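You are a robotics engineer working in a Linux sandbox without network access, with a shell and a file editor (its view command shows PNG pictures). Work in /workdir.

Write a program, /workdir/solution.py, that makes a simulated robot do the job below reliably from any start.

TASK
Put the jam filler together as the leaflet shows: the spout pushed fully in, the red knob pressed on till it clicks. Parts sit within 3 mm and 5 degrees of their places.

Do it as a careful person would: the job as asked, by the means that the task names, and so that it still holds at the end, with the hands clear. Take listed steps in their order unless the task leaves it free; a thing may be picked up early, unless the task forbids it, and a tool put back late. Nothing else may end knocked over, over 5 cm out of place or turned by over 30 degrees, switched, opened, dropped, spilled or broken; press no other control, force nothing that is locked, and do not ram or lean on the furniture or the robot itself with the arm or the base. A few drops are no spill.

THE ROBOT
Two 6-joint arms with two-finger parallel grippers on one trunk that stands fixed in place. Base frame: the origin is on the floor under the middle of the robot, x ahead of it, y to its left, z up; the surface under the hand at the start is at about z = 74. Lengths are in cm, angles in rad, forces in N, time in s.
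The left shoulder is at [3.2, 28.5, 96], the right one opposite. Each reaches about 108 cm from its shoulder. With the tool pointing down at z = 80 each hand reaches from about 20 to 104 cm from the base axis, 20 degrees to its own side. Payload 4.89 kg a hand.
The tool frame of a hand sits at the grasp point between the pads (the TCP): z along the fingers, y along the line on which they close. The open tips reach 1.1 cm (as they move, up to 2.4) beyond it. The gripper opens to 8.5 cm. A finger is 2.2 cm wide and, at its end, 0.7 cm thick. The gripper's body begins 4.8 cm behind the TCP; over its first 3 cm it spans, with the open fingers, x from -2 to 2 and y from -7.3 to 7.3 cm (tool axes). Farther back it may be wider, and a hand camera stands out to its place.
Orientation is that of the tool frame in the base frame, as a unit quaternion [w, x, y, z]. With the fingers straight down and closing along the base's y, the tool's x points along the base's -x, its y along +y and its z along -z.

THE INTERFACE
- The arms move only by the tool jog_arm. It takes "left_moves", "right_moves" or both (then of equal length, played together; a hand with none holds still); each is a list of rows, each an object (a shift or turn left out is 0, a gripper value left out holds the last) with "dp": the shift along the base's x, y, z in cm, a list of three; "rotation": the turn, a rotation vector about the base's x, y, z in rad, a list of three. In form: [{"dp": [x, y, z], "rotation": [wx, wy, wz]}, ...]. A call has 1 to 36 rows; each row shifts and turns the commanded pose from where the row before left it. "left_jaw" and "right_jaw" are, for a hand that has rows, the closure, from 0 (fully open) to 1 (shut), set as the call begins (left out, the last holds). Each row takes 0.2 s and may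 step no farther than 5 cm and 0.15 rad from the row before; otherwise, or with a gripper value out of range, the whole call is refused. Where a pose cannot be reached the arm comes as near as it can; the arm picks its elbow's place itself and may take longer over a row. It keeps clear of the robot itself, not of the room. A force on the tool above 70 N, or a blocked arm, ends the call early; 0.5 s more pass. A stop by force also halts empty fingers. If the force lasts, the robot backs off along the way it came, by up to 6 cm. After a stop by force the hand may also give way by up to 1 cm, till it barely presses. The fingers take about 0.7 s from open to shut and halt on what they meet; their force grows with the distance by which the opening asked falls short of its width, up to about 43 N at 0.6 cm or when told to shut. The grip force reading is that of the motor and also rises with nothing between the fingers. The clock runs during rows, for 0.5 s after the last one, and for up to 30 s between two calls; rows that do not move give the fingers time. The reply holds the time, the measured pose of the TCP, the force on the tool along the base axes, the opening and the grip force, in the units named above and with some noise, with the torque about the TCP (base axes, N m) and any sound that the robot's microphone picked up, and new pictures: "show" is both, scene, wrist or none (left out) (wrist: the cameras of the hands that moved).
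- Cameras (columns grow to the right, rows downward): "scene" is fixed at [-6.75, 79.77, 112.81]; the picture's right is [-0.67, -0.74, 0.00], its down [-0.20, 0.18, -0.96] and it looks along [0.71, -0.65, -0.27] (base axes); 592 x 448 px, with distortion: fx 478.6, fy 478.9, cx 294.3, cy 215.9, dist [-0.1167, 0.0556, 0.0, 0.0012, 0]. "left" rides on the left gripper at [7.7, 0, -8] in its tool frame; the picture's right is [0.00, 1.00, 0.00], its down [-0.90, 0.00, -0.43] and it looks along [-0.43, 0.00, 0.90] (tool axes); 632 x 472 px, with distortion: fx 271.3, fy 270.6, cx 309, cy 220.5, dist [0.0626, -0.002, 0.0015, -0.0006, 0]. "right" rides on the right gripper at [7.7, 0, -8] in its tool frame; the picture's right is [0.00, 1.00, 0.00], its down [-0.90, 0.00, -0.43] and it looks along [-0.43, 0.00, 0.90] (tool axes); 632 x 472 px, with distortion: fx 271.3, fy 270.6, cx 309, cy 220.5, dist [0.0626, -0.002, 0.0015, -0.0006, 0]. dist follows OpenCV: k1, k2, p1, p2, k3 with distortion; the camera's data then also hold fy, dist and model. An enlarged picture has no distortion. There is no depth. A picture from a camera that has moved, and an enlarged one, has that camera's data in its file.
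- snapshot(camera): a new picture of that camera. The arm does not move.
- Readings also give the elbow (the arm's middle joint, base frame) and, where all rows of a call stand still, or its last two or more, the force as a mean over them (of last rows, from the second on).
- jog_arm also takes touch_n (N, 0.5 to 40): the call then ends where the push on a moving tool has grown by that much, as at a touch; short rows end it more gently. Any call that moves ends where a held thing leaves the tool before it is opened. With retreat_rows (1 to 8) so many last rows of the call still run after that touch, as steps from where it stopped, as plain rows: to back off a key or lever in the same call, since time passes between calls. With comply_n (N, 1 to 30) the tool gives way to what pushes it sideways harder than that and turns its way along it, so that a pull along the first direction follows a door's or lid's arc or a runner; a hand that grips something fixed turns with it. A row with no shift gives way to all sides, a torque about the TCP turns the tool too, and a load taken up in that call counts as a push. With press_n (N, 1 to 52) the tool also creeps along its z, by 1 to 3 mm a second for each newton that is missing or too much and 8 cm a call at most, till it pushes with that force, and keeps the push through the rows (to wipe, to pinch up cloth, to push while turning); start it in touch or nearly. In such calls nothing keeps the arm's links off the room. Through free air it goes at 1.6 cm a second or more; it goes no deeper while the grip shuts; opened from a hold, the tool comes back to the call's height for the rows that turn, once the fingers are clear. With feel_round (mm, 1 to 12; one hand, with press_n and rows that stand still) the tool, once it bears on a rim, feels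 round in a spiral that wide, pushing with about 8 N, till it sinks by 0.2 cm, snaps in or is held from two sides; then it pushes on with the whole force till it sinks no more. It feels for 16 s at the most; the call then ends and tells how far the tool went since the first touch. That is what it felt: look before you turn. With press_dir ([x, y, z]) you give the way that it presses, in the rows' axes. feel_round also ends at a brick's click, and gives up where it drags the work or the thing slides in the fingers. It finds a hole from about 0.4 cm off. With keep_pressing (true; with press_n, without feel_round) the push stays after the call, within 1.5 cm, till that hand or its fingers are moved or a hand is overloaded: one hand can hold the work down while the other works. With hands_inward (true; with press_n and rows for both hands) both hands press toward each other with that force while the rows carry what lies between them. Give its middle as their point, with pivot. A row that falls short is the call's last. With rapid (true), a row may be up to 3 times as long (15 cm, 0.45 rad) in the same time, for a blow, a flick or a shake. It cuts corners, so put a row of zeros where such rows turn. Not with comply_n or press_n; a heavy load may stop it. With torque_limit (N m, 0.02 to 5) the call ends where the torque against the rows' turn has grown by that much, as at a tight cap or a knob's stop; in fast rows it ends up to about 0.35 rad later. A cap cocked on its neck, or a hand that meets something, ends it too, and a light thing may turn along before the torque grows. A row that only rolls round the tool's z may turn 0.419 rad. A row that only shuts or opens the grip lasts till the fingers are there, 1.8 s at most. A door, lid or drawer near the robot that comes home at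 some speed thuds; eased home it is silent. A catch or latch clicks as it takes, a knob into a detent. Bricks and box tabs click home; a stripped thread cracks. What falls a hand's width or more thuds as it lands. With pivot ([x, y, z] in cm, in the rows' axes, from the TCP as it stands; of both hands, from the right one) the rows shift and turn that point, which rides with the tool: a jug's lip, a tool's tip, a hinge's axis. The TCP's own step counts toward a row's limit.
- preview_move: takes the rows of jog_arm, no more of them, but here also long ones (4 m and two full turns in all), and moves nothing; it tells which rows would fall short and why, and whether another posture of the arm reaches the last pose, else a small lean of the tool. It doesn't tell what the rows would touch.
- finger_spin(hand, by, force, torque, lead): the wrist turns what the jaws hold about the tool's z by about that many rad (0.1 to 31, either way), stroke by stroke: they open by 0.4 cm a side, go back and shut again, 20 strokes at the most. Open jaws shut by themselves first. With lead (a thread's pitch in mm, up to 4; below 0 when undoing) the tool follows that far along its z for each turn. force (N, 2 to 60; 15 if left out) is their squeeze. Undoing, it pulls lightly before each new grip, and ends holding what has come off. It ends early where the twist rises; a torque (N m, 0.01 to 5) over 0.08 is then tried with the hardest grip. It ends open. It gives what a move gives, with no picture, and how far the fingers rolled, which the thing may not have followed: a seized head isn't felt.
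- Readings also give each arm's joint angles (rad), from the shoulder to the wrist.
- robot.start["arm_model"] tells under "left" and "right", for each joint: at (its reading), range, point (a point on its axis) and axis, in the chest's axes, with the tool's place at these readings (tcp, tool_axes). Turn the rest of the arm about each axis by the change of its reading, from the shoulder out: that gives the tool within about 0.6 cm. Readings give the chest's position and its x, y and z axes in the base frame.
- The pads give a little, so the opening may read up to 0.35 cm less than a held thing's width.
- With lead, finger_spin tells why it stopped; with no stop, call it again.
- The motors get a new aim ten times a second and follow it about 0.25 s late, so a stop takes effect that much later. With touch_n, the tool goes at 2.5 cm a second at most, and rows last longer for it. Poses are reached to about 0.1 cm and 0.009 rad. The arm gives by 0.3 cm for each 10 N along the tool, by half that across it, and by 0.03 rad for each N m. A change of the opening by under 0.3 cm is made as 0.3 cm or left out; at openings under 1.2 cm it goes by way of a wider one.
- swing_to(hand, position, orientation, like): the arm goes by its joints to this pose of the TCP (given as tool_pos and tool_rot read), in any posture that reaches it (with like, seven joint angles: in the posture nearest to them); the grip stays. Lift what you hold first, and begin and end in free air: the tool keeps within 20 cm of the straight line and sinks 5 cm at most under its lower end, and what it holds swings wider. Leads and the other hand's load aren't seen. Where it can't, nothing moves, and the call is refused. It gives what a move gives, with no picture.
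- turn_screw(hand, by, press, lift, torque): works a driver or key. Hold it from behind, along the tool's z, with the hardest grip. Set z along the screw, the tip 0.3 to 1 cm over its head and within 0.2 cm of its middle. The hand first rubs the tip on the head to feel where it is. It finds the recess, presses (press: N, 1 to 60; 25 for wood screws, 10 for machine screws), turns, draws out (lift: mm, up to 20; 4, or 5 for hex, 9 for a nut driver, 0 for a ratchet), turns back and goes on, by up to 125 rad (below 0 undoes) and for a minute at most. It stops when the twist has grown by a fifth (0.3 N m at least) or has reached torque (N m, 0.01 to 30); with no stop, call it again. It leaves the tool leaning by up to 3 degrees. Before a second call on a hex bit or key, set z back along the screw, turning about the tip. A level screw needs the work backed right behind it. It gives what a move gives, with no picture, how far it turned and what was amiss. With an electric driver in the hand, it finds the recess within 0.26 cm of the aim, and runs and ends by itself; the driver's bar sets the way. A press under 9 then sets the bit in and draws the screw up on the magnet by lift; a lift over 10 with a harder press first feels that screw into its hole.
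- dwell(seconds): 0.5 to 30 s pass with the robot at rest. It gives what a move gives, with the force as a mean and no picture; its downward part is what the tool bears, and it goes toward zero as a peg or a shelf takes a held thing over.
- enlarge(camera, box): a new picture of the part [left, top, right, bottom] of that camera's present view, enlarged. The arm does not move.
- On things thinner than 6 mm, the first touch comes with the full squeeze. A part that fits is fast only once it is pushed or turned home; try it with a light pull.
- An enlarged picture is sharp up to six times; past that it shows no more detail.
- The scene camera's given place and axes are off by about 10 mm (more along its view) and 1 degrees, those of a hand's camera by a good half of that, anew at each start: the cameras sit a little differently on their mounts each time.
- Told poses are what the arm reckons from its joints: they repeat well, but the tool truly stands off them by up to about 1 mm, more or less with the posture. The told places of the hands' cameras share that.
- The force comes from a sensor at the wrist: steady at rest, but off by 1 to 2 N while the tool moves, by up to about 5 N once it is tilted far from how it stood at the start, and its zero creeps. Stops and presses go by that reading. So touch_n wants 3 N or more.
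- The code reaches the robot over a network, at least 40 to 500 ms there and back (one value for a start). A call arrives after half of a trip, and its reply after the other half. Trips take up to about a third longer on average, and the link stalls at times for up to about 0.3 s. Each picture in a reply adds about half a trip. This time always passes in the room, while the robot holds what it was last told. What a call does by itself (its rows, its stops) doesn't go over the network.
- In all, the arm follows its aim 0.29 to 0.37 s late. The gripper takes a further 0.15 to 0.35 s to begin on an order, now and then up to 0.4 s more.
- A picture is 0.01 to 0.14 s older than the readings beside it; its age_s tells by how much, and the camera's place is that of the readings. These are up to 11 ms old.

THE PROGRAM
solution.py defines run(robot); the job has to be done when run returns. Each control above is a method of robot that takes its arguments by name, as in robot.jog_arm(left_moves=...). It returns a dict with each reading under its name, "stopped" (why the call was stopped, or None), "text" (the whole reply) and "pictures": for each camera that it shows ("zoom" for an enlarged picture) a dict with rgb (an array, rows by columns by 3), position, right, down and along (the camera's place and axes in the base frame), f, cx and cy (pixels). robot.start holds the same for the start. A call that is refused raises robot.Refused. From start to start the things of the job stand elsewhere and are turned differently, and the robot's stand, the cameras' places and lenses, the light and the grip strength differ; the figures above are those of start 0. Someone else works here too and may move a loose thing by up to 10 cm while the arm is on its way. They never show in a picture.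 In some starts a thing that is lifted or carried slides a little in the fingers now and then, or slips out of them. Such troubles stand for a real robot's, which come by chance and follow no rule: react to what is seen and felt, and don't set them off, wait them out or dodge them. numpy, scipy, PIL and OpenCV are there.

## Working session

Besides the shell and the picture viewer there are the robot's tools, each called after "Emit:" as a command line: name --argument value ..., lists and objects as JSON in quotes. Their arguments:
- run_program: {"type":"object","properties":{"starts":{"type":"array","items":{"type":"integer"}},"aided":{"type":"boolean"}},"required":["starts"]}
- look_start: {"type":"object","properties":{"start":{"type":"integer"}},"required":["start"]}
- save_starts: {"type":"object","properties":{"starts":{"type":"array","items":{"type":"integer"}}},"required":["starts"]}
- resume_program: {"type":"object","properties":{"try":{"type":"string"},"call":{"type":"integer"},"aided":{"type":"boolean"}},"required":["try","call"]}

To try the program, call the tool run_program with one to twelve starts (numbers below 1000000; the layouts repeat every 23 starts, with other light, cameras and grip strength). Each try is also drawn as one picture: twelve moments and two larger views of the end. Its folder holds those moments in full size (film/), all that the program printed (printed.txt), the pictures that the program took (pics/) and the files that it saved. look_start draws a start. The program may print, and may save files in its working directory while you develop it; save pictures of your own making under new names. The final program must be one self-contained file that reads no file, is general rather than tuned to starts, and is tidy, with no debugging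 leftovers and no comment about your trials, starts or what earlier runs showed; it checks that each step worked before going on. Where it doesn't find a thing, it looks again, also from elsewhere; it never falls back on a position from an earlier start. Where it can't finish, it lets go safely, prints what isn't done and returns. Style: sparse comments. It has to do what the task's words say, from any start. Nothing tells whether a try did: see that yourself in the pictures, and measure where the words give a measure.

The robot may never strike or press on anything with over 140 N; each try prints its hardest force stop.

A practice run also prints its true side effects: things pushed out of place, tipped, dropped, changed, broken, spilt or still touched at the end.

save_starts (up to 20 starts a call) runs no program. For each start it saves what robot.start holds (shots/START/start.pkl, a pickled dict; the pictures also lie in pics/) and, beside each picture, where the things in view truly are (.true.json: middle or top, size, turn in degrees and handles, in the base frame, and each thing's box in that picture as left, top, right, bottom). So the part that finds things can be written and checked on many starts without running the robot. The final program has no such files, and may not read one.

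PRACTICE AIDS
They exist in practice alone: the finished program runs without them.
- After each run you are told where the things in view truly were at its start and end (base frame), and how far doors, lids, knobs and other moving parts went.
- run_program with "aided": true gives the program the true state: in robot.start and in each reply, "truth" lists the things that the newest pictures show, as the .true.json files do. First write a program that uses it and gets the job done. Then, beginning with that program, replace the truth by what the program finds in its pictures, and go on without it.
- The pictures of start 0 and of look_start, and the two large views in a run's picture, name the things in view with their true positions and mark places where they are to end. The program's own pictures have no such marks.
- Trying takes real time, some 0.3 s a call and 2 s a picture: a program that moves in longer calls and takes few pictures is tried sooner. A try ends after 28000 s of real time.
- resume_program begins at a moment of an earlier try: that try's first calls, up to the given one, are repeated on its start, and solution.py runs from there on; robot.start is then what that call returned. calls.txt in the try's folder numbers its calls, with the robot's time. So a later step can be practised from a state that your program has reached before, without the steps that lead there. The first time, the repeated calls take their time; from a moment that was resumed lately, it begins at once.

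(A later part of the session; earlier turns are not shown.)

```bash
cd /workdir; ls dev | head -100; wc -l dev/p*.py solution.py; cat dev/p8_job.py
```

```text
b1.py
b2.py
ba.py
build.sh
c1.py
ed.py
final_036.py
final_043.py
g1.py
g2.py
g3.py
g4.py
g5.py
g6.py
g7.py
k1.py
k10.py
k2.py
k3.py
k4.py
k5.py
k6.py
k7.py
k8.py
k9.py
lg.py
m1.py
m2.pkl
m2.py
m3.pkl
m3.py
m4.py
m5.py
m6.pkl
m6.py
m7.py
m8.py
m9.py
mkresume.py
mont.py
off.py
p1_geom.py
p2_view.py
p3_things.py
p4_robot.py
p5_hand.py
p6_find.py
p7_plan.py
p8_job.py
r1.py
s1.py
s2.py
s3.py
s4.py
sc.py
t1.py
tab.py
x0.py
x1.py
x10.py
x11.py
x12.py
x13.py
x2.py
x3.py
x4.py
x5.py
x6.py
x7.py
x8.py
x9.py
xdata.py
xdbg.py
   272 dev/p1_geom.py
   246 dev/p2_view.py
   112 dev/p3_things.py
   110 dev/p4_robot.py
   263 dev/p5_hand.py
   236 dev/p6_find.py
   139 dev/p7_plan.py
   458 dev/p8_job.py
  1836 solution.py
  3672 total


# ---------------------------------------------------------------- the job

# Sight, turn of the picture, distance and spot in the picture for the looks that calibrate a camera.
CALIBRATION = (((0.15, 0, -1), 0, 34, (0, -0.3)), ((0.5, -0.2, -1), 70, 26, (0.5, -0.1)),
               ((0.6, 0.5, -1), 40, 28, (-0.5, -0.2)), ((0.9, 0, -1), 0, 24, (0, 0.1)),
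               ((0.5, -0.6, -1), -60, 28, (0.45, -0.35)), ((0.4, 0, -1), -80, 25, (-0.5, 0)))


class Job:
    def __init__(self, robot):
        self.room = Room()
        self.left, self.right = self.hands = [Hand(robot, side, self.room) for side in ("left", "right")]
        self.left.other, self.right.other = self.right, self.left
        self.scene = Camera(robot, "scene", np.eye(4))
        self.leads, self.done, self.clicked = {}, [], False

    # Looking

    def from_afar(self, point, radius):
        return self.scene.picture(np.eye(4), self.left.blinds() + self.right.blinds(), point, radius)

    def find_board(self):
        views = [hand.picture() for hand in self.hands]
        for hand, y, lean in ((self.right, -18, 20), (self.left, 8, 25), (self.right, -35, 30), (None, 0, 0)):
            stand = find_by_plate(STAND, views)
            if stand and stand.score > 0.15:
                self.room.board = self.room.pump = stand.T
                self.room.leaflet = find_leaflet(views, stand.T).T
                return
            if hand:
                hand.other.park()
                hand.travel(frame((58, y, 112), turn(Y, -lean) @ DOWN))
                views = [hand.picture(), views[0]]
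        raise Trouble("the pump is not to be seen")

    def overview(self, hand, scatter=0.0):
        """Two wide views of the hand's side of the board."""
        hand.other.park()
        hand.jog(width=WIDE, still=1)
        views, flip = [], hand.arm.mirror * (1, -1, 1)
        for point, eye in (((-5, 24, 0), (-18, 30, 38)), ((-5, 12, 0), (-18, 0, 38))):
            point, eye = apply(self.room.board, (flip * point, flip * eye))
            hand.face(point, 42, point - eye + scatter * RNG.normal(size=3) * (1, 1, 0), 0.15, (0, -0.25), Y)
            views.append(hand.picture(point, 24))
        return views

    def survey(self):
        """Find the board, learn how the cameras sit, and take stock of the parts."""
        room, wide, shots = self.room, [], []
        self.find_board()
        for hand in (self.right, self.left):
            wide += [(hand, view) for view in self.overview(hand)]
            barrel, flip = apply(room.pump, 5.5 * Z), hand.arm.mirror * (1, -1, 1)
            for sight, yaw, distance, spot in CALIBRATION:
                if hand.face(barrel, distance, flip * sight, 0.25, spot, turn(Z, flip[1] * yaw) @ Y, skip=("pump",)):
                    shots.append((hand, hand.picture(barrel, 6)))
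        room.board = room.pump = calibrate(shots, room.pump)
        for hand, view in wide:
            view.remount(hand.camera.mount)
        room.surveyed = True
        self.take_stock([view for _, view in wide])
        self.left.park()
        self.calibrate_scene()

    def get_bearings(self):
        for _ in range(4):
            try:
                return self.survey()
            except Trouble as trouble:
                print(trouble)
        raise Missing("the pump can't be made out")

    def calibrate_scene(self):
        room = self.room
        for shape, point, radius, leeway in ((STAND, (-4, 0, 0), 22, freedom(2, 1, 1)),
                                             (PUMP, (-1, 0, 4), 9, freedom(0.3, 0.1, 0.1))):
            view = self.from_afar(apply(room.pump, point), radius)
            view.screens = room.blinds(skip=("pump",))[1:]
            fit = best_of(Fit(shape, room.pump, [view], leeway, points=700) for _ in range(6))
            self.scene.mount = inverse(view.told) @ room.pump @ inverse(fit.T) @ view.T

    def assembly(self, names):
        return [(SHAPES[name], inverse(self.room.pump) @ self.room.parts[name]) for name in names if name in self.done]

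    def find_pump(self):
        """Look for the pump anew; what is already fitted has gone with it."""
        room = self.room
        for scatter in (0, 5, 10):
            views = [view for hand in self.hands for view in self.overview(hand, scatter)]
            fit = find_by_plate(Body(*PUMP.shapes, *self.assembly(("plunger", "hopper", "cover"))), views)
            if fit and fit.score > 0.2:
                room.parts.update({name: fit.T @ inverse(room.pump) @ room.parts[name] for name in self.done})
                room.pump = fit.T
                room.board = best_of(Fit(BOARD, T, views, freedom((0.5, 0.5, 0), 0, 1), points=700)
                                     for T in (room.board, fit.T)).T
                self.take_stock(views)
                return
        raise Missing("the pump is nowhere to be seen")

    def take_stock(self, views, wanted=None):
        """Bring the room up to date, and note where each loose part may be."""
        room = self.room
        room.leaflet = find_leaflet(views, room.board).T
        for name in [name for name in LIKELY if name not in self.done]:
            guesses = [room.parts.pop(name)] if name in room.parts else []
            guesses += [room.board @ HOLDERS[name]] if name in HOLDERS else []
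            fits = [refit(name, T, views, room, 0.25, 2) for T in guesses]
            fits = sorted((fit for fit in fits if fit.score > LIKELY[name]), key=lambda fit: -fit.score)
            if not fits or name in (wanted, "spring"):
                fits += search(name, views, room, enough=0.5)
            self.leads[name] = []
            for fit in fits:
                if all(length(fit.centre - middle(name, T)) > 2 for T in self.leads[name]):
                    self.leads[name].append(fit.T)
            if fits and (name == "spring" or fits[0].score > 0.7 * LIKELY[name]):
                room.parts[name] = fits[0].T

    def inspect(self, name, T):
        """A part's pose from two close views, if it is near T."""
        centre, radius = middle(name, T), SHAPES[name].radius
        marks = apply(T, SKINS[name][::12]) + 0.2 * Z
        views = []
        for hand in sorted(self.hands, key=lambda hand: abs(hand.arm.base[1] - centre[1] - 5)):
            for side in (-1, 1):
                if len(views) < 2:
                    hand.other.park()
                    sight = vec(0.45, 0.45 * side, -1)
                    if hand.face(centre, 18 + radius, sight, marks=marks, skip=(name,), most=0.6, unlike=views):
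                        views.append(hand.picture(centre, radius + 1.5))
        fit = identify(name, T, views, self.room)
        return fit.T if len(fit.scores) == 2 and fit.score > SURE[name] and min(fit.scores) > 0.5 * SURE[name] else None

    def locate(self, name):
        for attempt in range(4):
            if attempt:
                views = [view for hand in self.hands for view in self.overview(hand, 5 * (attempt - 1))]
                self.take_stock(views, name)
            known = [self.room.parts[name]] if name in self.room.parts and not attempt else []
            for T in known or self.leads.pop(name, [])[:3]:
                self.room.parts[name] = T
                T = self.inspect(name, T)
                if T is not None:
                    self.room.parts[name] = T
                    return
                del self.room.parts[name]
        raise Missing(f"the {name} is nowhere to be seen")

    def second_view(self, hand, name, T, point, radius):
        """A view of a part from afar or, where that is blocked, from the other hand."""
        other, marks = hand.other, apply(T, SKINS[name][::8])
        if other.facing is None or length(other.facing - point) > 3:
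            eye = (self.scene.lens @ self.scene.mount)[:3, 3]
            seen = in_sight(marks, eye, self.room.blinds(skip=(name,)) + hand.blinds() + other.blinds(), 0.08)
            sight = other.arm.mirror * (0.4, 1, -0.7)
            if seen.mean() > 0.35 or not other.face(point, 30, sight, 0.6, marks=marks, skip=(name,), most=0.65):
                return self.from_afar(point, radius)
        return other.picture(point, radius)

    def register(self, hand, views):
        """Set each view right by the pump in it."""
        room = self.room
        body = Body(*BARREL.shapes, *self.assembly(("hopper", "cover")))
        load = [(SHAPES[hand.load], hand.pose @ hand.hold)] if hand.load not in (None, "spring") else []
        found = missed = False
        for view in views:
            view.screens = room.blinds(skip=("pump", *{"hopper", "cover"} & set(self.done))) + load
            across = np.vstack([along(view.eye, apply(room.pump, 8 * Z) - view.eye)[:3, :2], np.zeros((3, 2))])
            fit = Fit(body, room.pump, [view], 0.25 * across, points=450)
            if fit.count > 30 and fit.score > 0.35:
                view.slide((room.pump - fit.T)[:3, 3])
                found = True
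            missed |= fit.count > 80 and fit.score < 0.25
        if missed and not found:
            raise PumpMoved("the pump is not where it was")
        return views

    def seated(self, name):
        """Whether a look shows the part in its place."""
        room, seat = self.room, self.room.pump @ SEATS[name]
        hand = min(self.hands, key=lambda hand: length(hand.pose[:3, 3] - seat[:3, 3]))
        hand.other.park()
        if name in ("ball", "spring"):
            mouth = apply(room.pump, 8.6 * Z)
            hand.face(mouth, 19, vec(0.17, 0, -1), 0.03, skip=("pump",))
            if not in_bore(name, *self.register(hand, [hand.picture(mouth, 3.5)]), room.pump):
                return False
            room.parts[name] = seat
            return True
        centre = middle(name, seat)
        point = centre - 2 * Z * (name != "spout")
        hand.face(centre, 24, hand.arm.mirror * (0.5, 0.5, -1), skip=(name, "pump"))
        views = self.register(hand, [hand.picture(point, 8), self.second_view(hand, name, seat, point, 8)])
        fit = best_of(refit(name, seat, views, room, *leeway) for leeway in ((0.12, 1.5), (0.3, 3), (0.8, 6)))
        if fit.score < SURE[name]:
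            return False
        room.parts[name], off = fit.T, fit.centre - centre
        # The plunger may lean in the bore until the cover centres it.
        within = 0.55 if name == "plunger" else 0.3
        return length(off) < within and off @ seat[:3, 2] < 0.22 and angle(fit.T[:3, 2], seat[:3, 2]) < 5

    # Handling

    def pick(self, hand, grip, T):
        name, room = grip.name, self.room
        hand.other.park()
        hand.jog(width=grip.width + grip.spare, still=1)
        hand.travel(shifted(T, -grip.spare * RUN_UP * T[:3, 2]))
        part = room.parts[name]
        if name == "spring" and (T @ grip.hold)[:3, 2] @ part[:3, 2] < 0:
            part = part @ FLIP
        view = hand.picture(middle(name, part), SHAPES[name].radius + 1)
        view.screens = room.blinds(skip=(name,))
        leeway = freedom((0.2, 0.2, 0.02), 0, 30 * (name == "spring"), part[:3, 2])
        fit = best_of(Fit(LOOKS[name], part, [view], leeway) for _ in range(2))
        if fit.score < 0.8 * SURE[name]:
            raise Trouble(f"the {name} is not where it was")
        T = shifted(T, fit.centre - middle(name, part))
        room.parts[name], way = fit.T, room.way_out(name, fit.T)
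        hand.jog([shifted(T, -0.7 * grip.spare * RUN_UP * T[:3, 2])], pace=1.0)
        if hand.jog([T], pace=0.5, touch_n=5, still=1) and length((hand.pose - T)[:3, 3]) > 0.3:
            hand.jog([shifted(hand.aim, -3 * T[:3, 2])], pace=1.0)
            raise Trouble(f"the fingers met something on their way to the {name}")
        hand.jog(width=0, still=3)
        hand.width = grip.width
        if not 0.45 * grip.width < hand.opening < grip.width + 0.5:
            hand.width = max(hand.opening, grip.width)
            hand.let_go()
            raise Trouble(f"the fingers missed the {name}")
        del room.parts[name]
        hand.load, hand.hold = name, motion(inverse(T) @ fit.T, grip.hold) @ inverse(T) @ fit.T
        if hand.jog([shifted(hand.aim, way)], pace=0.5, touch_n=12):
            raise Trouble(f"the {name} does not come free")

    def set_down(self, hand, goal):
        hand.jog([shifted(goal.approach(hand), -0.7 * Z)], pace=0.15, touch_n=4, still=2)
        self.room.parts[hand.load] = hand.pose @ hand.hold
        hand.let_go()

    def lead_in(self, name, back):
        """The part's pose that far back from its seat; the cover and the knob go by the plunger's pin."""
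        room = self.room
        T = room.pump @ SEATS[name] @ frame(back * Z)
        if name in ("cover", "knob"):
            pin = apply(room.parts["plunger"], 12.6 * Z)
            share = min(back / ENTRIES[name][0], 1) if name == "cover" else 1
            T = shifted(T, share * (pin - T[:3, 3]) * (1, 1, 0))
        return T

    def sight_load(self, hand, entry, closely):
        """See how the load lies in the fingers; it may have slid, or swung about the line between the pads."""
        name, room, held = hand.load, self.room, hand.pose @ hand.hold
        point, radius = self.lead_in(name, entry + 1)[:3, 3], max(4, SHAPES[name].radius)
        second = self.second_view(hand, name, held, point, radius) if closely else self.from_afar(point, radius)
        views = self.register(hand, [hand.picture(point, radius), second])
        fits = [refit(name, held, views, room, *leeway) for leeway in ((0.1, 1), (0.3, 3))]
        if name in ("plunger", "spout"):
            T = best_of(fits).T
            fits += [refit(name, T @ frame(by * Z), views, room, 0.25, 1) for by in (-0.7, 0.7, -1.4, 1.4)]
        fit = next(fit for fit in fits if fit.score > best_of(fits).score - 0.03)
        if fit.score < 1.3 * SURE[name]:
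            pads = apply(hand.pose, (fingertip(hand.width) - 0.8) * Z)
            seeds = (nudged(held, np.r_[0, 0, 0, a * hand.pose[:3, 1]], pads) for a in np.arange(-4, 5) * 0.2)
            other = best_of(refit(name, T, views, room, 0.6, 5) for T in seeds)
            if other.score > max(1.15 * fit.score, 0.4) and other.count > 0.6 * fit.count:
                fit = other
        if max(fit.scores, default=0) < 0.8 * SURE[name]:
            raise Trouble(f"the {name} can't be made out in the fingers")
        hand.hold = inverse(hand.pose) @ fit.T
        if name in ("cover", "knob") and closely:
            room.parts[name] = fit.T
            plunger = refit("plunger", room.parts["plunger"], views, room, 0.06, 0.6)
            del room.parts[name]
            if plunger.score > 0.8 * SURE["plunger"]:
                room.parts["plunger"] = plunger.T

    def bring(self, hand):
        """Carry the load to where it can go straight in."""
        name = hand.load
        goal = seat_goal(name, self.room)
        for _ in range(3):
            hold = hand.hold
            goal.approach(hand)
            self.sight_load(hand, ENTRIES[name][0], False)
            if angle(hold[:3, 2], hand.hold[:3, 2]) < 6 and length((hold - hand.hold)[:3, 3]) < 1:
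                hand.jog([hand.bringing(self.lead_in(name, entry + 0.8)) for entry in ENTRIES[name]],
                         pace=0.5, still=2, touch_n=6)
                return
        raise Trouble(f"the {name} keeps sliding in the fingers")

    def align(self, hand, entry):
        """Hold the load just short of its entry, in line by sight."""
        for _ in range(4):
            self.sight_load(hand, entry, True)
            goal = hand.bringing(self.lead_in(hand.load, entry + 0.8))
            change = difference(goal, hand.pose)
            if length(change[3:]) > 0.2:
                break
            hand.jog([goal], pace=0.5, still=2, touch_n=6)
            if length(change[:3]) < 0.5 and length(change[3:]) < 0.05:
                return
        raise Trouble(f"the {hand.load} won't come into line")

    def push(self, hand, entry, release):
        """Slide the load in from its entry, feeling round where it catches; whether it went far enough."""
        name = hand.load
        seat = self.lead_in(name, 0)

        def short_by():
            return (hand.pose @ hand.hold - seat)[:3, 3] @ seat[:3, 2] - RELEASES[name][-1]

        beyond = 0 if release > 0.5 else 0.35 if name == "spout" else 0.25
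        stops = [back for back in (entry + 0.3, entry - 1.5) if back > release + 0.5] + [release - beyond]
        stopped = hand.jog([hand.bringing(self.lead_in(name, back)) for back in stops], pace=0.15, touch_n=6, still=3)
        if stopped and short_by() > 0.2:
            stopped = hand.jog([hand.bringing(self.lead_in(name, stops[-1]))], pace=0.1, touch_n=5, still=3)
        if stopped and short_by() > 0.2:
            hand.jog(still=3, press_n=7, feel_round=3, press_dir=(-seat[:3, 2]).tolist())
        return short_by() < 0.25

    def insert(self, hand):
        name, entry = hand.load, ENTRIES[hand.load][-1]
        self.bring(hand)
        hand.heard_click = False
        for _ in range(3):
            self.align(hand, entry)
            ends = np.array([hand.bringing(self.lead_in(name, back)) for back in RELEASES[name]])
            free = np.flatnonzero(hand.gaps(ends, skip=(name,), alone=True) > -0.1)
            if not len(free):
                raise Trouble(f"the {name} has slid too far in the fingers")
            if self.push(hand, entry, RELEASES[name][free[0]]):
                self.room.parts[name] = self.lead_in(name, 0)
                hand.let_go()
                self.clicked = hand.heard_click
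                return
            hand.jog([hand.bringing(self.lead_in(name, entry + 1.0))], pace=0.5, still=2)
        raise Trouble(f"the {name} does not go in")

    def press_knob(self):
        """Press on the knob's top with the shut fingers until it clicks."""
        top = apply(self.room.parts["knob"], 3.1 * Z)
        options = []
        for hand, lean in itertools.product(self.hands, (0, 10, -10, 20, -20)):
            hold = frame((-np.sign(lean), 0, fingertip(0)), turn(Y, 180 - lean))
            T, prices = Goal(frame(top) @ SPINS, np.zeros(len(SPINS)), 3 * Z).ranked(hand, "knob", hold, 0, 0)
            options.append((prices[0] + abs(lean) / 20, hand, T[0]))
        price, hand, T = min(options, key=lambda option: option[0])
        if price == np.inf:
            raise Trouble("no way to press the knob")
        hand.other.park()
        hand.travel(shifted(T, 3 * Z))
        hand.jog(width=0.15, still=2)
        hand.heard_click = False
        for force in (22, 30, 40):
            hand.jog([shifted(T, 0.6 * Z)], pace=0.6, still=1)
            stopped = hand.jog([shifted(T, -(0.3 + 0.065 * force) * Z)], pace=0.1, touch_n=force, still=2)
            if hand.heard_click:
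                break
        else:
            print("no click was heard from the knob")
        self.clicked = hand.heard_click or bool(stopped)
        hand.jog([shifted(T, 3 * Z)], pace=1.0)

    def lay_out(self, name):
        goal = rest_goal(name, self.room)
        plan = choose(name, self.hands, self.room, goal)
        if not plan:
            raise Trouble(f"the {name} can't be taken where it lies")
        self.pick(*plan)
        self.set_down(plan[0], goal)

    def add(self, name):
        """Put a part in, if need be after laying it where it can be taken in a way that serves."""
        for _ in range(4):
            self.locate(name)
            plan = choose(name, self.hands, self.room, seat_goal(name, self.room))
            if plan:
                self.pick(*plan)
                return self.insert(plan[0])
            self.lay_out(name)
        raise Trouble(f"no grip on the {name} serves")

    def look_ahead(self, name):
        """Lay a part within reach now if the stack on the pump would later be in the arms' way."""
        room, parts = self.room, self.room.parts
        if name not in parts:
            return
        try:
            goal = rest_goal(name, room)
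            room.parts = {**parts, **{other: room.pump @ SEATS[other] for other in ("plunger", "hopper", "cover")}}
            plan = choose(name, self.hands, room, goal)
            room.parts = parts
            if not plan:
                self.locate(name)
                self.lay_out(name)
        except Trouble as trouble:
            print(trouble)
            self.empty_hands()

    def fitted(self, name):
        if name == "knob" and not self.clicked:
            if not self.seated(name):
                return False
            self.press_knob()
        return self.seated(name) and (name != "knob" or self.clicked)

    def empty_hands(self):
        for hand in self.hands:
            for _ in range(3):
                try:
                    if hand.load:
                        hand.other.park()
                        way = self.room.way_out(hand.load, hand.pose @ hand.hold)
                        hand.jog([shifted(hand.aim, way)], pace=0.5, touch_n=10)
                        self.set_down(hand, rest_goal(hand.load, self.room))
                except Trouble as trouble:
                    print(trouble)
            if hand.load:
                hand.load = None
                hand.jog([shifted(hand.aim, (SURFACE - hand.aim[2, 3]) * Z)], pace=0.3, touch_n=4)
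                hand.let_go()

    def fit(self, name):
        """Fit one part. After a mishap it may be in place all the same, so look first."""
        trouble = None
        for _ in range(7):
            try:
                if isinstance(trouble, PumpMoved):
                    self.find_pump()
                if not (trouble and self.fitted(name)):
                    self.add(name)
                    if not self.fitted(name):
                        raise Trouble(f"the {name} does not sit in its place")
                self.done.append(name)
                return
            except Trouble as error:
                trouble = error
                print(trouble)
                self.empty_hands()
        raise Trouble(f"the {name} could not be fitted")


def run(robot):
    job = Job(robot)
    try:
        job.get_bearings()
        for name in SHAPES:
            if name == "plunger":
                job.look_ahead("knob")
            job.fit(name)
    except (Trouble, Missing, robot.Refused) as trouble:
        print(f"Stopped: {trouble}. Not fitted: {', '.join(name for name in SHAPES if name not in job.done)}.")
    for step in (job.empty_hands, job.left.park, job.right.park):
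        try:
            step()
        except (Trouble, robot.Refused) as trouble:
            print(trouble)
```

```bash
cd /workdir; cat dev/p5_hand.py dev/p4_robot.py
```

```text
# ---------------------------------------------------------------- moving and looking

RUN_UP = 3.0
RELEASE_SPARE = 1.2


class Trouble(Exception):
    """A step did not go as it should."""


class PumpMoved(Trouble):
    """The pump is not where it was last seen."""


class Missing(Exception):
    """A thing can't be found."""


class Hand:
    def __init__(self, robot, side, room):
        self.robot, self.side, self.room = robot, side, room
        self.arm, self.heard_click = Arm(side, robot.start), False
        self.read(robot.start)
        self.aim = self.pose
        self.camera = Camera(robot, side, self.pose)
        self.other = self.facing = None
        self.berth = 1.0
        self.load = self.hold = self.width = None

    def read(self, reply):
        w, x, y, z = reply[self.side + "_tool_rot"]
        self.pose = frame(reply[self.side + "_tool_pos"], Rotation.from_quat([x, y, z, w]).as_matrix())
        self.opening = reply[self.side + "_opening"]
        self.heard_click |= any(line.startswith("heard") and ("snap" in line or "click" in line)
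                                for line in reply["text"].splitlines())
        self.reply = reply

    def send(self, poses, pace, still=0, **options):
        rows, origin, self.facing = [], self.aim, None
        for T in poses:
            d = difference(T, self.aim)
            n = int(max(length(d[:3]) / pace, length(d[3:]) / (0.035 * pace))) + 1
            rows += [{"dp": (d[:3] / n).tolist(), "rotation": (d[3:] / n).tolist()}] * n
            self.aim = T
        rows += [{}] * still
        for part in np.array_split(np.arange(len(rows)), (len(rows) + 35) // 36):
            self.read(self.robot.jog_arm(**{self.side + "_moves": [rows[i] for i in part]}, **options))
            stopped = "leant" if "leant on" in self.reply["text"] else self.reply["stopped"]
            if stopped:
                break
        # The rows build on the commanded pose, which the robot does not tell; aim is kept in step with it.
        error = difference(self.pose, self.aim)
        if stopped and "row's line" in stopped:
            way = difference(self.aim, origin)
            share = (self.pose - origin)[:3, 3] @ way[:3] / max(way[:3] @ way[:3], 1e-9)
            self.aim = nudged(origin, share * way, origin[:3, 3])
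        elif not stopped and length(error[:3]) < 0.13 and length(error[3:]) < 0.012:
            self.aim = nudged(self.aim, 0.4 * error, self.aim[:3, 3])
        elif stopped or "touch_n" not in options:
            self.aim = self.pose
        return stopped

    def jog(self, poses=(), width=None, pace=4.0, **options):
        """Go through the poses in straight rows; gives the reason for an early stop, if any."""
        if width is not None:
            options[self.side + "_jaw"] = closure(width)
        stopped = self.send(poses, pace, **options)
        if stopped and "left the tool" in stopped:
            self.send((), pace, still=3)
        if self.load and self.opening < 0.45 * self.width:
            name, T, self.load = self.load, self.pose @ self.hold, None
            self.room.parts[name] = shifted(T, Z * (self.room.board[2, 3] - apply(T, SKINS[name])[:, 2].min()))
            mishap = f"the {name} slipped out of the fingers"
        elif stopped == "leant":
            self.berth += 1
            mishap = f"the {self.side} arm touched something"
        else:
            return stopped
        self.send([shifted(self.aim, 4 * Z - 2 * self.aim[:3, 2])], 1.0, touch_n=8)
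        raise Trouble(mishap)

    def reach(self, poses, **options):
        """Go through free air, and insist on arriving."""
        goal = poses[-1]
        for _ in range(2):
            stopped = self.jog(poses, **options)
            miss = length(difference(self.pose, goal) * np.repeat((1, 12), 3))
            if not stopped and miss < 0.4:
                return
            if stopped or miss > 2:
                break
            poses, options = [goal], {"pace": 1.0}
        raise Trouble(f"the {self.side} arm did not arrive ({stopped})")

    def bringing(self, target):
        """The tool pose that puts the load at target, its spin aside."""
        T = self.pose @ self.hold
        return (frame(target[:3, 3] - T[:3, 3]) if self.load == "ball" else motion(T, target)) @ self.pose

    def let_go(self):
        """Open a little and draw the fingers back."""
        self.load = None
        self.jog(width=self.width + RELEASE_SPARE, still=2)
        self.jog([shifted(self.aim, -RELEASE_SPARE * RUN_UP * self.aim[:3, 2])], pace=1.0, touch_n=8)

    def spheres(self):
        links = self.arm.place(self.arm.joints(self.pose[None])[0])[1][0]
        return np.vstack([links, apply(self.pose, HAND_CENTRES)]), np.r_[Arm.RADII, HAND_RADII]

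    def gaps(self, T, opening=None, skip=(), alone=False, anyhow=False):
        """The room left round the arm at each tool pose; below 0 where it would touch or can't go.

        With alone, its load and the other arm are left out; with anyhow, the joints' ranges.
        """
        q, ok = self.arm.joints(T)
        ok |= anyhow
        gap = np.where(ok, 3.0, -9.0)
        if not ok.any():
            return gap
        T, obstacles = T[ok], self.room.obstacles(skip)
        links, hand = self.arm.place(q[ok])[1], carry(T, HAND_CENTRES)
        folded = length(hand[:, :, None] - links[:, None, 9:17]) - HAND_RADII[:, None] - 5.5
        g = np.minimum(clearance(obstacles, links, Arm.RADII + self.berth), 4 * folded.min((1, 2)))
        if not alone:
            theirs, radii = self.other.spheres()
            apart = length(np.hstack([links, hand])[:, :, None] - theirs) - radii[:, None] - radii - 2.5
            g = np.minimum(g, apart.min((1, 2)))
        _, points, radii = gripper(round(self.opening if opening is None else opening, 1))
        close = (g > -0.5) & (clearance(obstacles, hand, HAND_RADII, 2.0) < 2.0)
        if close.any():
            g[close] = np.minimum(g[close], clearance(obstacles, carry(T[close], points), radii))
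        if self.load and not alone:
            g = np.minimum(g, clearance(obstacles, carry(T @ self.hold, SKINS[self.load])))
        gap[ok] = g
        return gap

    def way_into_range(self):
        """A short clear leg that brings the joints into their ranges, if they have left them."""
        if self.arm.joints(self.aim[None])[1][0]:
            return []
        least = min(self.gaps(self.aim[None], anyhow=True)[0], 0.5) - 0.1
        moves = RNG.normal(size=(400, 6)) * RNG.uniform(0.5, 5, (400, 1)) * np.repeat((1, 0.04), 3)
        ends = np.array([nudged(self.aim, d, self.aim[:3, 3]) for d in moves])
        gaps = self.gaps(ends)
        for i in np.argsort(Arm.strain(self.arm.joints(ends)[0]) - gaps + 0.1 * length(moves)):
            T = np.array([nudged(self.aim, share * moves[i], self.aim[:3, 3]) for share in np.linspace(0, 1, 17)])
            if gaps[i] > least and (self.gaps(T, anyhow=True) > least).all():
                return [T]
        return []

    def route(self, goal, tries=600):
        """The legs of a clear path, or None. Trees of stops grow from both ends until they meet."""
        first = self.way_into_range()
        ends = np.array([first[0][-1] if first else self.aim, goal])
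        margins, postures = self.gaps(ends), self.arm.joints(ends)[0]
        if margins[1] < 0:
            return None

        def leg(a, b):
            """The tool runs straight and turns as the joints would; near the ends less room will do."""
            qa, qb = self.arm.joints(np.array([a, b]))[0]
            share = np.linspace(0, 1, int(length((qb - qa) * Arm.LEVER) / 2) + 2)[:, None]
            T = self.arm.place(qa + share * (qb - qa))[0]
            T[:, :3, 3] = a[:3, 3] + share * (b - a)[:3, 3]
            q = self.arm.joints(T)[0]
            gain = length((q[:, None] - postures) * Arm.LEVER) * (0.04 + 0.15 * np.maximum(-margins, 0))
            needed = np.minimum((margins - 0.1 + gain).min(1), 1.3)
            clear = np.abs(np.diff(q, axis=0)).max() < 0.35 and all(
                (self.gaps(T[some]) >= needed[some]).all() for some in (slice(None, None, -5), slice(1, None)))
            return [T] if clear else []

        def near(T, size):
            ways = (-T[:3, 2], Z, (Z - X + RNG.normal(size=3)) / 2, RNG.normal(size=3) / 2)
            kind = RNG.integers(len(ways))
            if kind == 3:
                q = self.arm.joints(T[None])[0] + RNG.normal(size=6) * size * (0, 0, 0, 0.03, 0.03, 0.06)
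                T = frame(T[:3, 3], self.arm.place(q)[0][0, :3, :3])
            return shifted(T, size * ways[kind])

        def shortened(legs):
            for j in range(len(legs) - 1, 0, -1):
                direct = leg(legs[0][0], legs[j][-1])
                if direct:
                    return direct + shortened(legs[j + 1:])
            return legs and legs[:1] + shortened(legs[1:])

        path, trees = leg(*ends), [[(T, [])] for T in ends]
        for k in range(0 if path else tries):
            mine, theirs = trees[k % 2], trees[1 - k % 2]
            T, trail = mine[int(len(mine) * RNG.random() ** 2)]
            stop = near(T, RNG.uniform(1, min(8 + k / 3, 20)))
            step = self.arm.joints(stop[None])[1][0] and stop[2, 3] < SURFACE + 50 and leg(T, stop)
            if step:
                mine.append((stop, trail + step))
                for T, rest in (theirs[0], min(theirs, key=lambda node: np.abs(node[0] - stop).sum()), theirs[-1]):
                    link = leg(stop, T)
                    if link:
                        there, back = (trail + step + link, rest)[::-1 if k % 2 else 1]
                        return first + shortened(there + [poses[::-1] for poses in back[::-1]])
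        return first + path if path else None

    def travel(self, goal, legs=None):
        legs = legs or self.route(goal)
        if not legs:
            raise Trouble(f"no clear way for the {self.side} arm")
        pace, stops = 3.0 if self.load else 4.2, [self.aim]
        for poses in legs:
            for T, after in zip(poses[1:], poses[2:]):
                d = difference(after, stops[-1])
                if max(length(d[:3]), length(d[3:]) / 0.035) > pace:
                    stops.append(T)
            stops += [poses[-1]] * 2
        self.reach(stops[1:], pace=pace)

    def park(self):
        home = frame(self.arm.base + self.arm.mirror * (34, 10, 12), DOWN)
        if length(difference(self.pose, home)) > 1:
            self.travel(home)

    def blinds(self):
        """The gripper, and the arm behind it."""
        centres, radii = self.spheres()
        behind = apply(inverse(self.pose), centres)[:, 2] < -9
        behind[:len(Arm.RADII)] = True
        return [(gripper(round(self.opening, 1))[0], self.pose), (Beads(centres[behind], radii[behind]), np.eye(4))]

    def picture(self, point=None, radius=None):
        return self.camera.picture(self.pose, self.blinds()[:1] + self.other.blinds(), point, radius)

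    def face(self, point, distance, sight, scatter=0.4, spot=None, heading=None, marks=None, skip=(), most=np.inf,
             unlike=()):
        """Bring the camera to where it sees the point, about along sight and at that spot of its picture.

        At most that share of the marks may be hidden, and the sight must differ from that of the unlike views.
        """
        n = 700
        sights = unit(unit(sight) + RNG.normal(size=(n, 3)) * RNG.random((n, 1)) * scatter)
        spots = RNG.uniform((-0.4, -0.5), (0.4, 0.05), (n, 2)) if spot is None else np.tile(spot, (n, 1))
        cameras = np.tile(np.eye(4), (n, 1, 1))
        cameras[:, :3, 3] = eyes = point - distance * sights
        cameras[:, :3, :3] = (bases(sights, RNG.normal(size=(n, 3)))
                              @ bases(np.column_stack([spots, np.ones(n)]), X).transpose(0, 2, 1))
        T = cameras @ inverse(self.camera.lens @ self.camera.mount)
        q, ok = self.arm.joints(T)
        for view in unlike:
            ok &= angle(sights, point - view.eye) > 28
        price = length((q - self.arm.joints(self.pose[None])[0]) * Arm.LEVER) / 50 + Arm.strain(q)
        price += np.where(ok, length(sights - unit(sight)) * 2 / scatter, np.inf)
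        if heading is not None:
            price += 3 * length(cameras[:, :3, 0] - heading)
        best = np.argsort(price)[:min(300, ok.sum())]
        best = best[self.gaps(T[best]) > 1.5][:20]
        marks, blinds = point[None] if marks is None else marks, self.room.blinds(skip) + self.other.blinds()
        unseen = {i: 1 - in_sight(marks, eyes[i], blinds, 0.08).mean() for i in best}
        for i in sorted(best, key=lambda i: price[i] + 8 * unseen[i])[:4]:
            legs = unseen[i] < most and self.route(T[i], 100)
            if legs:
                self.travel(T[i], legs)
                self.facing = point
                return True
        return False


# ---------------------------------------------------------------- the robot's shape and joints

DOWN = np.diag([-1.0, 1, -1])
WIDE = 8.52
CAMERA = frame((8.2, 0, -9.6), turn(Y, -25.4))
HAND_CENTRES = np.array([(0, 0, -0.5), (0, 3.5, -4), (0, -3.5, -4), (0, 3, -8.5), (0, -3, -8.5), (8.2, 0, -9.6),
                         (-4, 0, -10), (0, 0, -13), (0, 0, -17)])
HAND_RADII = vec(3.2, 4, 4, 4.3, 4.3, 2.8, 3, 4.3, 4.3)


def fingertip(opening):
    """How far the fingertips reach beyond the TCP."""
    return np.sqrt(5.75 ** 2 - (opening / 2 - 0.56) ** 2) - 3.3


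def closure(opening):
    return float(np.clip(1 - opening / WIDE, 0, 1))


def link(a, b, thickness, width):
    a, b = vec(0, *a), vec(0, *b)
    z = unit(b - a)
    box = Block((-width / 2, -thickness / 2, -0.4), (width / 2, thickness / 2, length(b - a) + 0.4))
    return box, frame(a, np.column_stack([X, np.cross(z, X), z]))


@functools.lru_cache(None)
def gripper(opening):
    """The gripper's body in the tool frame, and spheres that fill it."""
    y, tip = opening / 2, fingertip(opening)
    swing = 0.7 - np.arcsin((y - 0.56) / 5.75)
    knee = (3.06 + 3.21 * np.cos(swing - 0.19), -8.35 + 3.21 * np.sin(swing - 0.19))
    pad = Block((-1.1, y, tip - 3.85), (1.1, y + 0.72, tip))
    finger = [(Block((-0.75, y + 0.7, tip - 3.9), (0.75, y + 1.42, tip - 0.6)), np.eye(4)),
              link((y + 0.9, tip - 4.3), (y + 2.77, tip - 5.1), 1.4, 2.8),
              link((y + 0.76, tip - 4.6), (1.32, -7.75), 1.3, 3.9),
              link((y + 2.77, tip - 5.1), knee, 1.3, 2.0)]
    other = frame(R=turn(Z, 180))
    boxes = finger + [(box, other @ T) for box, T in finger] + [
        (Block((-1.7, -2.0, -8), (1.7, 2.0, -5)), np.eye(4)),
        (Block((-2, -4.2, -10.8), (2, 4.2, -6.8)), np.eye(4)),
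        (Block((-5.7, -1.5, -12.2), (-3.2, 1.5, -8.2)), np.eye(4)),
        (Block((-1.5, -1.6, -1.5), (1.5, 1.6, 1.5)), CAMERA)]
    spheres = [(pad.grid(0.72), 0.0), (apply(other, pad.grid(0.72)), 0.0), (vec(5.5, 0, -11.4)[None], 1.7),
               (np.outer(np.arange(-13, -21, -2.5), Z), 4.9)]
    for box, T in boxes:
        r = box.half.min()
        spheres.append((apply(T, box.grid(1.5 * r, 0.8 * r)), 1.15 * r + 0.25))
    body = Body((pad, np.eye(4)), (pad, other), *boxes[:-1])
    return body, np.vstack([p for p, _ in spheres]), np.concatenate([np.full(len(p), r) for p, r in spheres])


class Arm:
    """Kinematics with the elbow up and the wrist unflipped; the left arm mirrors the right."""
    UPPER, FORE, ASIDE, WRIST, TOOL = 42.5, 39.2, 13.35, 10.0, 24.2
    LOW = vec(-1.0, -1.0, 0.22, -1.0, 0.2, -2.95)
    HIGH = vec(1.6, 1.8, 2.7, 4.6, 2.8, 2.95)
    LEVER = vec(85, 85, 55, 28, 25, 9)
    RADII = np.r_[np.full(7, 7.0), np.full(9, 6.2), np.full(7, 4.8)]

    def __init__(self, side, start):
        self.mirror = vec(1, -1, 1) if side == "left" else vec(1, 1, 1)
        self.base = np.add(start["chest position"], start["arm_model"][side]["point"][0])

    def joints(self, T):
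        """The joint angles for each tool pose, and whether they are in range."""
        x, z = T[:, :3, 0] * self.mirror, T[:, :3, 2] * self.mirror
        centre = (T[:, :3, 3] - self.base) * self.mirror - self.TOOL * z
        pan = np.arctan2(centre[:, 1], centre[:, 0]) - np.arcsin(np.minimum(self.ASIDE / length(centre[:, :2]), 1))
        ahead = np.column_stack([np.cos(pan), np.sin(pan), 0 * pan])
        bend = np.arccos(np.clip((z * np.cross(Z, ahead)).sum(1), -1, 1))
        pitch = np.arctan2((z * ahead).sum(1), -z[:, 2])
        u = -np.cos(pitch)[:, None] * ahead - np.sin(pitch)[:, None] * Z
        wrist = centre + self.WRIST * u
        r, h = (wrist * ahead).sum(1), wrist[:, 2]
        cosine = (r * r + h * h - self.UPPER ** 2 - self.FORE ** 2) / (2 * self.UPPER * self.FORE)
        elbow = np.arccos(np.clip(cosine, -1, 1))
        lift = np.arctan2(r, h) - np.arctan2(self.FORE * np.sin(elbow), self.UPPER + self.FORE * np.cos(elbow))
        roll = np.arctan2((x * np.cross(z, u)).sum(1), (x * u).sum(1))
        q = np.column_stack([pan, lift, elbow, lift + elbow + pitch, bend, roll])
        return q, ((q > self.LOW) & (q < self.HIGH)).all(1)

    @classmethod
    def strain(cls, q):
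        """A price for postures near the ends of the joints' ranges."""
        return (np.clip(1 - np.minimum(q - cls.LOW, cls.HIGH - q) / 0.35, 0, 1) ** 2).sum(-1)

    def place(self, q):
        """The tool poses for rows of joint angles, and the centres of spheres along the links."""
        pan, lift, elbow, nod, bend, roll = q.T[:, :, None]
        ahead = np.cos(pan) * X + np.sin(pan) * Y
        aside = np.cross(Z, ahead)
        pitch = nod - lift - elbow
        knee = self.UPPER * (np.sin(lift) * ahead + np.cos(lift) * Z)
        wrist = knee + self.FORE * (np.sin(lift + elbow) * ahead + np.cos(lift + elbow) * Z)
        u = -np.cos(pitch) * ahead - np.sin(pitch) * Z
        z = np.cos(bend) * aside + np.sin(bend) * (np.sin(pitch) * ahead - np.cos(pitch) * Z)
        x = np.cos(roll) * u + np.sin(roll) * np.cross(z, u)
        corner = wrist + self.ASIDE * aside
        T = np.tile(np.eye(4), (len(q), 1, 1))
        T[:, :3, 0], T[:, :3, 2] = x * self.mirror, z * self.mirror
        T[:, :3, 1] = np.cross(T[:, :3, 2], T[:, :3, 0])
        T[:, :3, 3] = (corner - self.WRIST * u + self.TOOL * z) * self.mirror + self.base
        links = [knee * k + 13.8 * aside for k in (0.4, 0.6, 0.8, 1)] + [knee + k * aside for k in (-1, 6, 16)]
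        links += [knee + (wrist - knee) * k + 0.7 * aside for k in np.linspace(0.15, 1.03, 9)]
        links += [wrist + 4.5 * aside, wrist + 9 * aside, corner + 2 * u, corner - 2 * u, corner - 6 * u]
        links += [corner - self.WRIST * u + k * z for k in (-2, 2)]
        return T, np.stack(links, 1) * self.mirror + self.base
```

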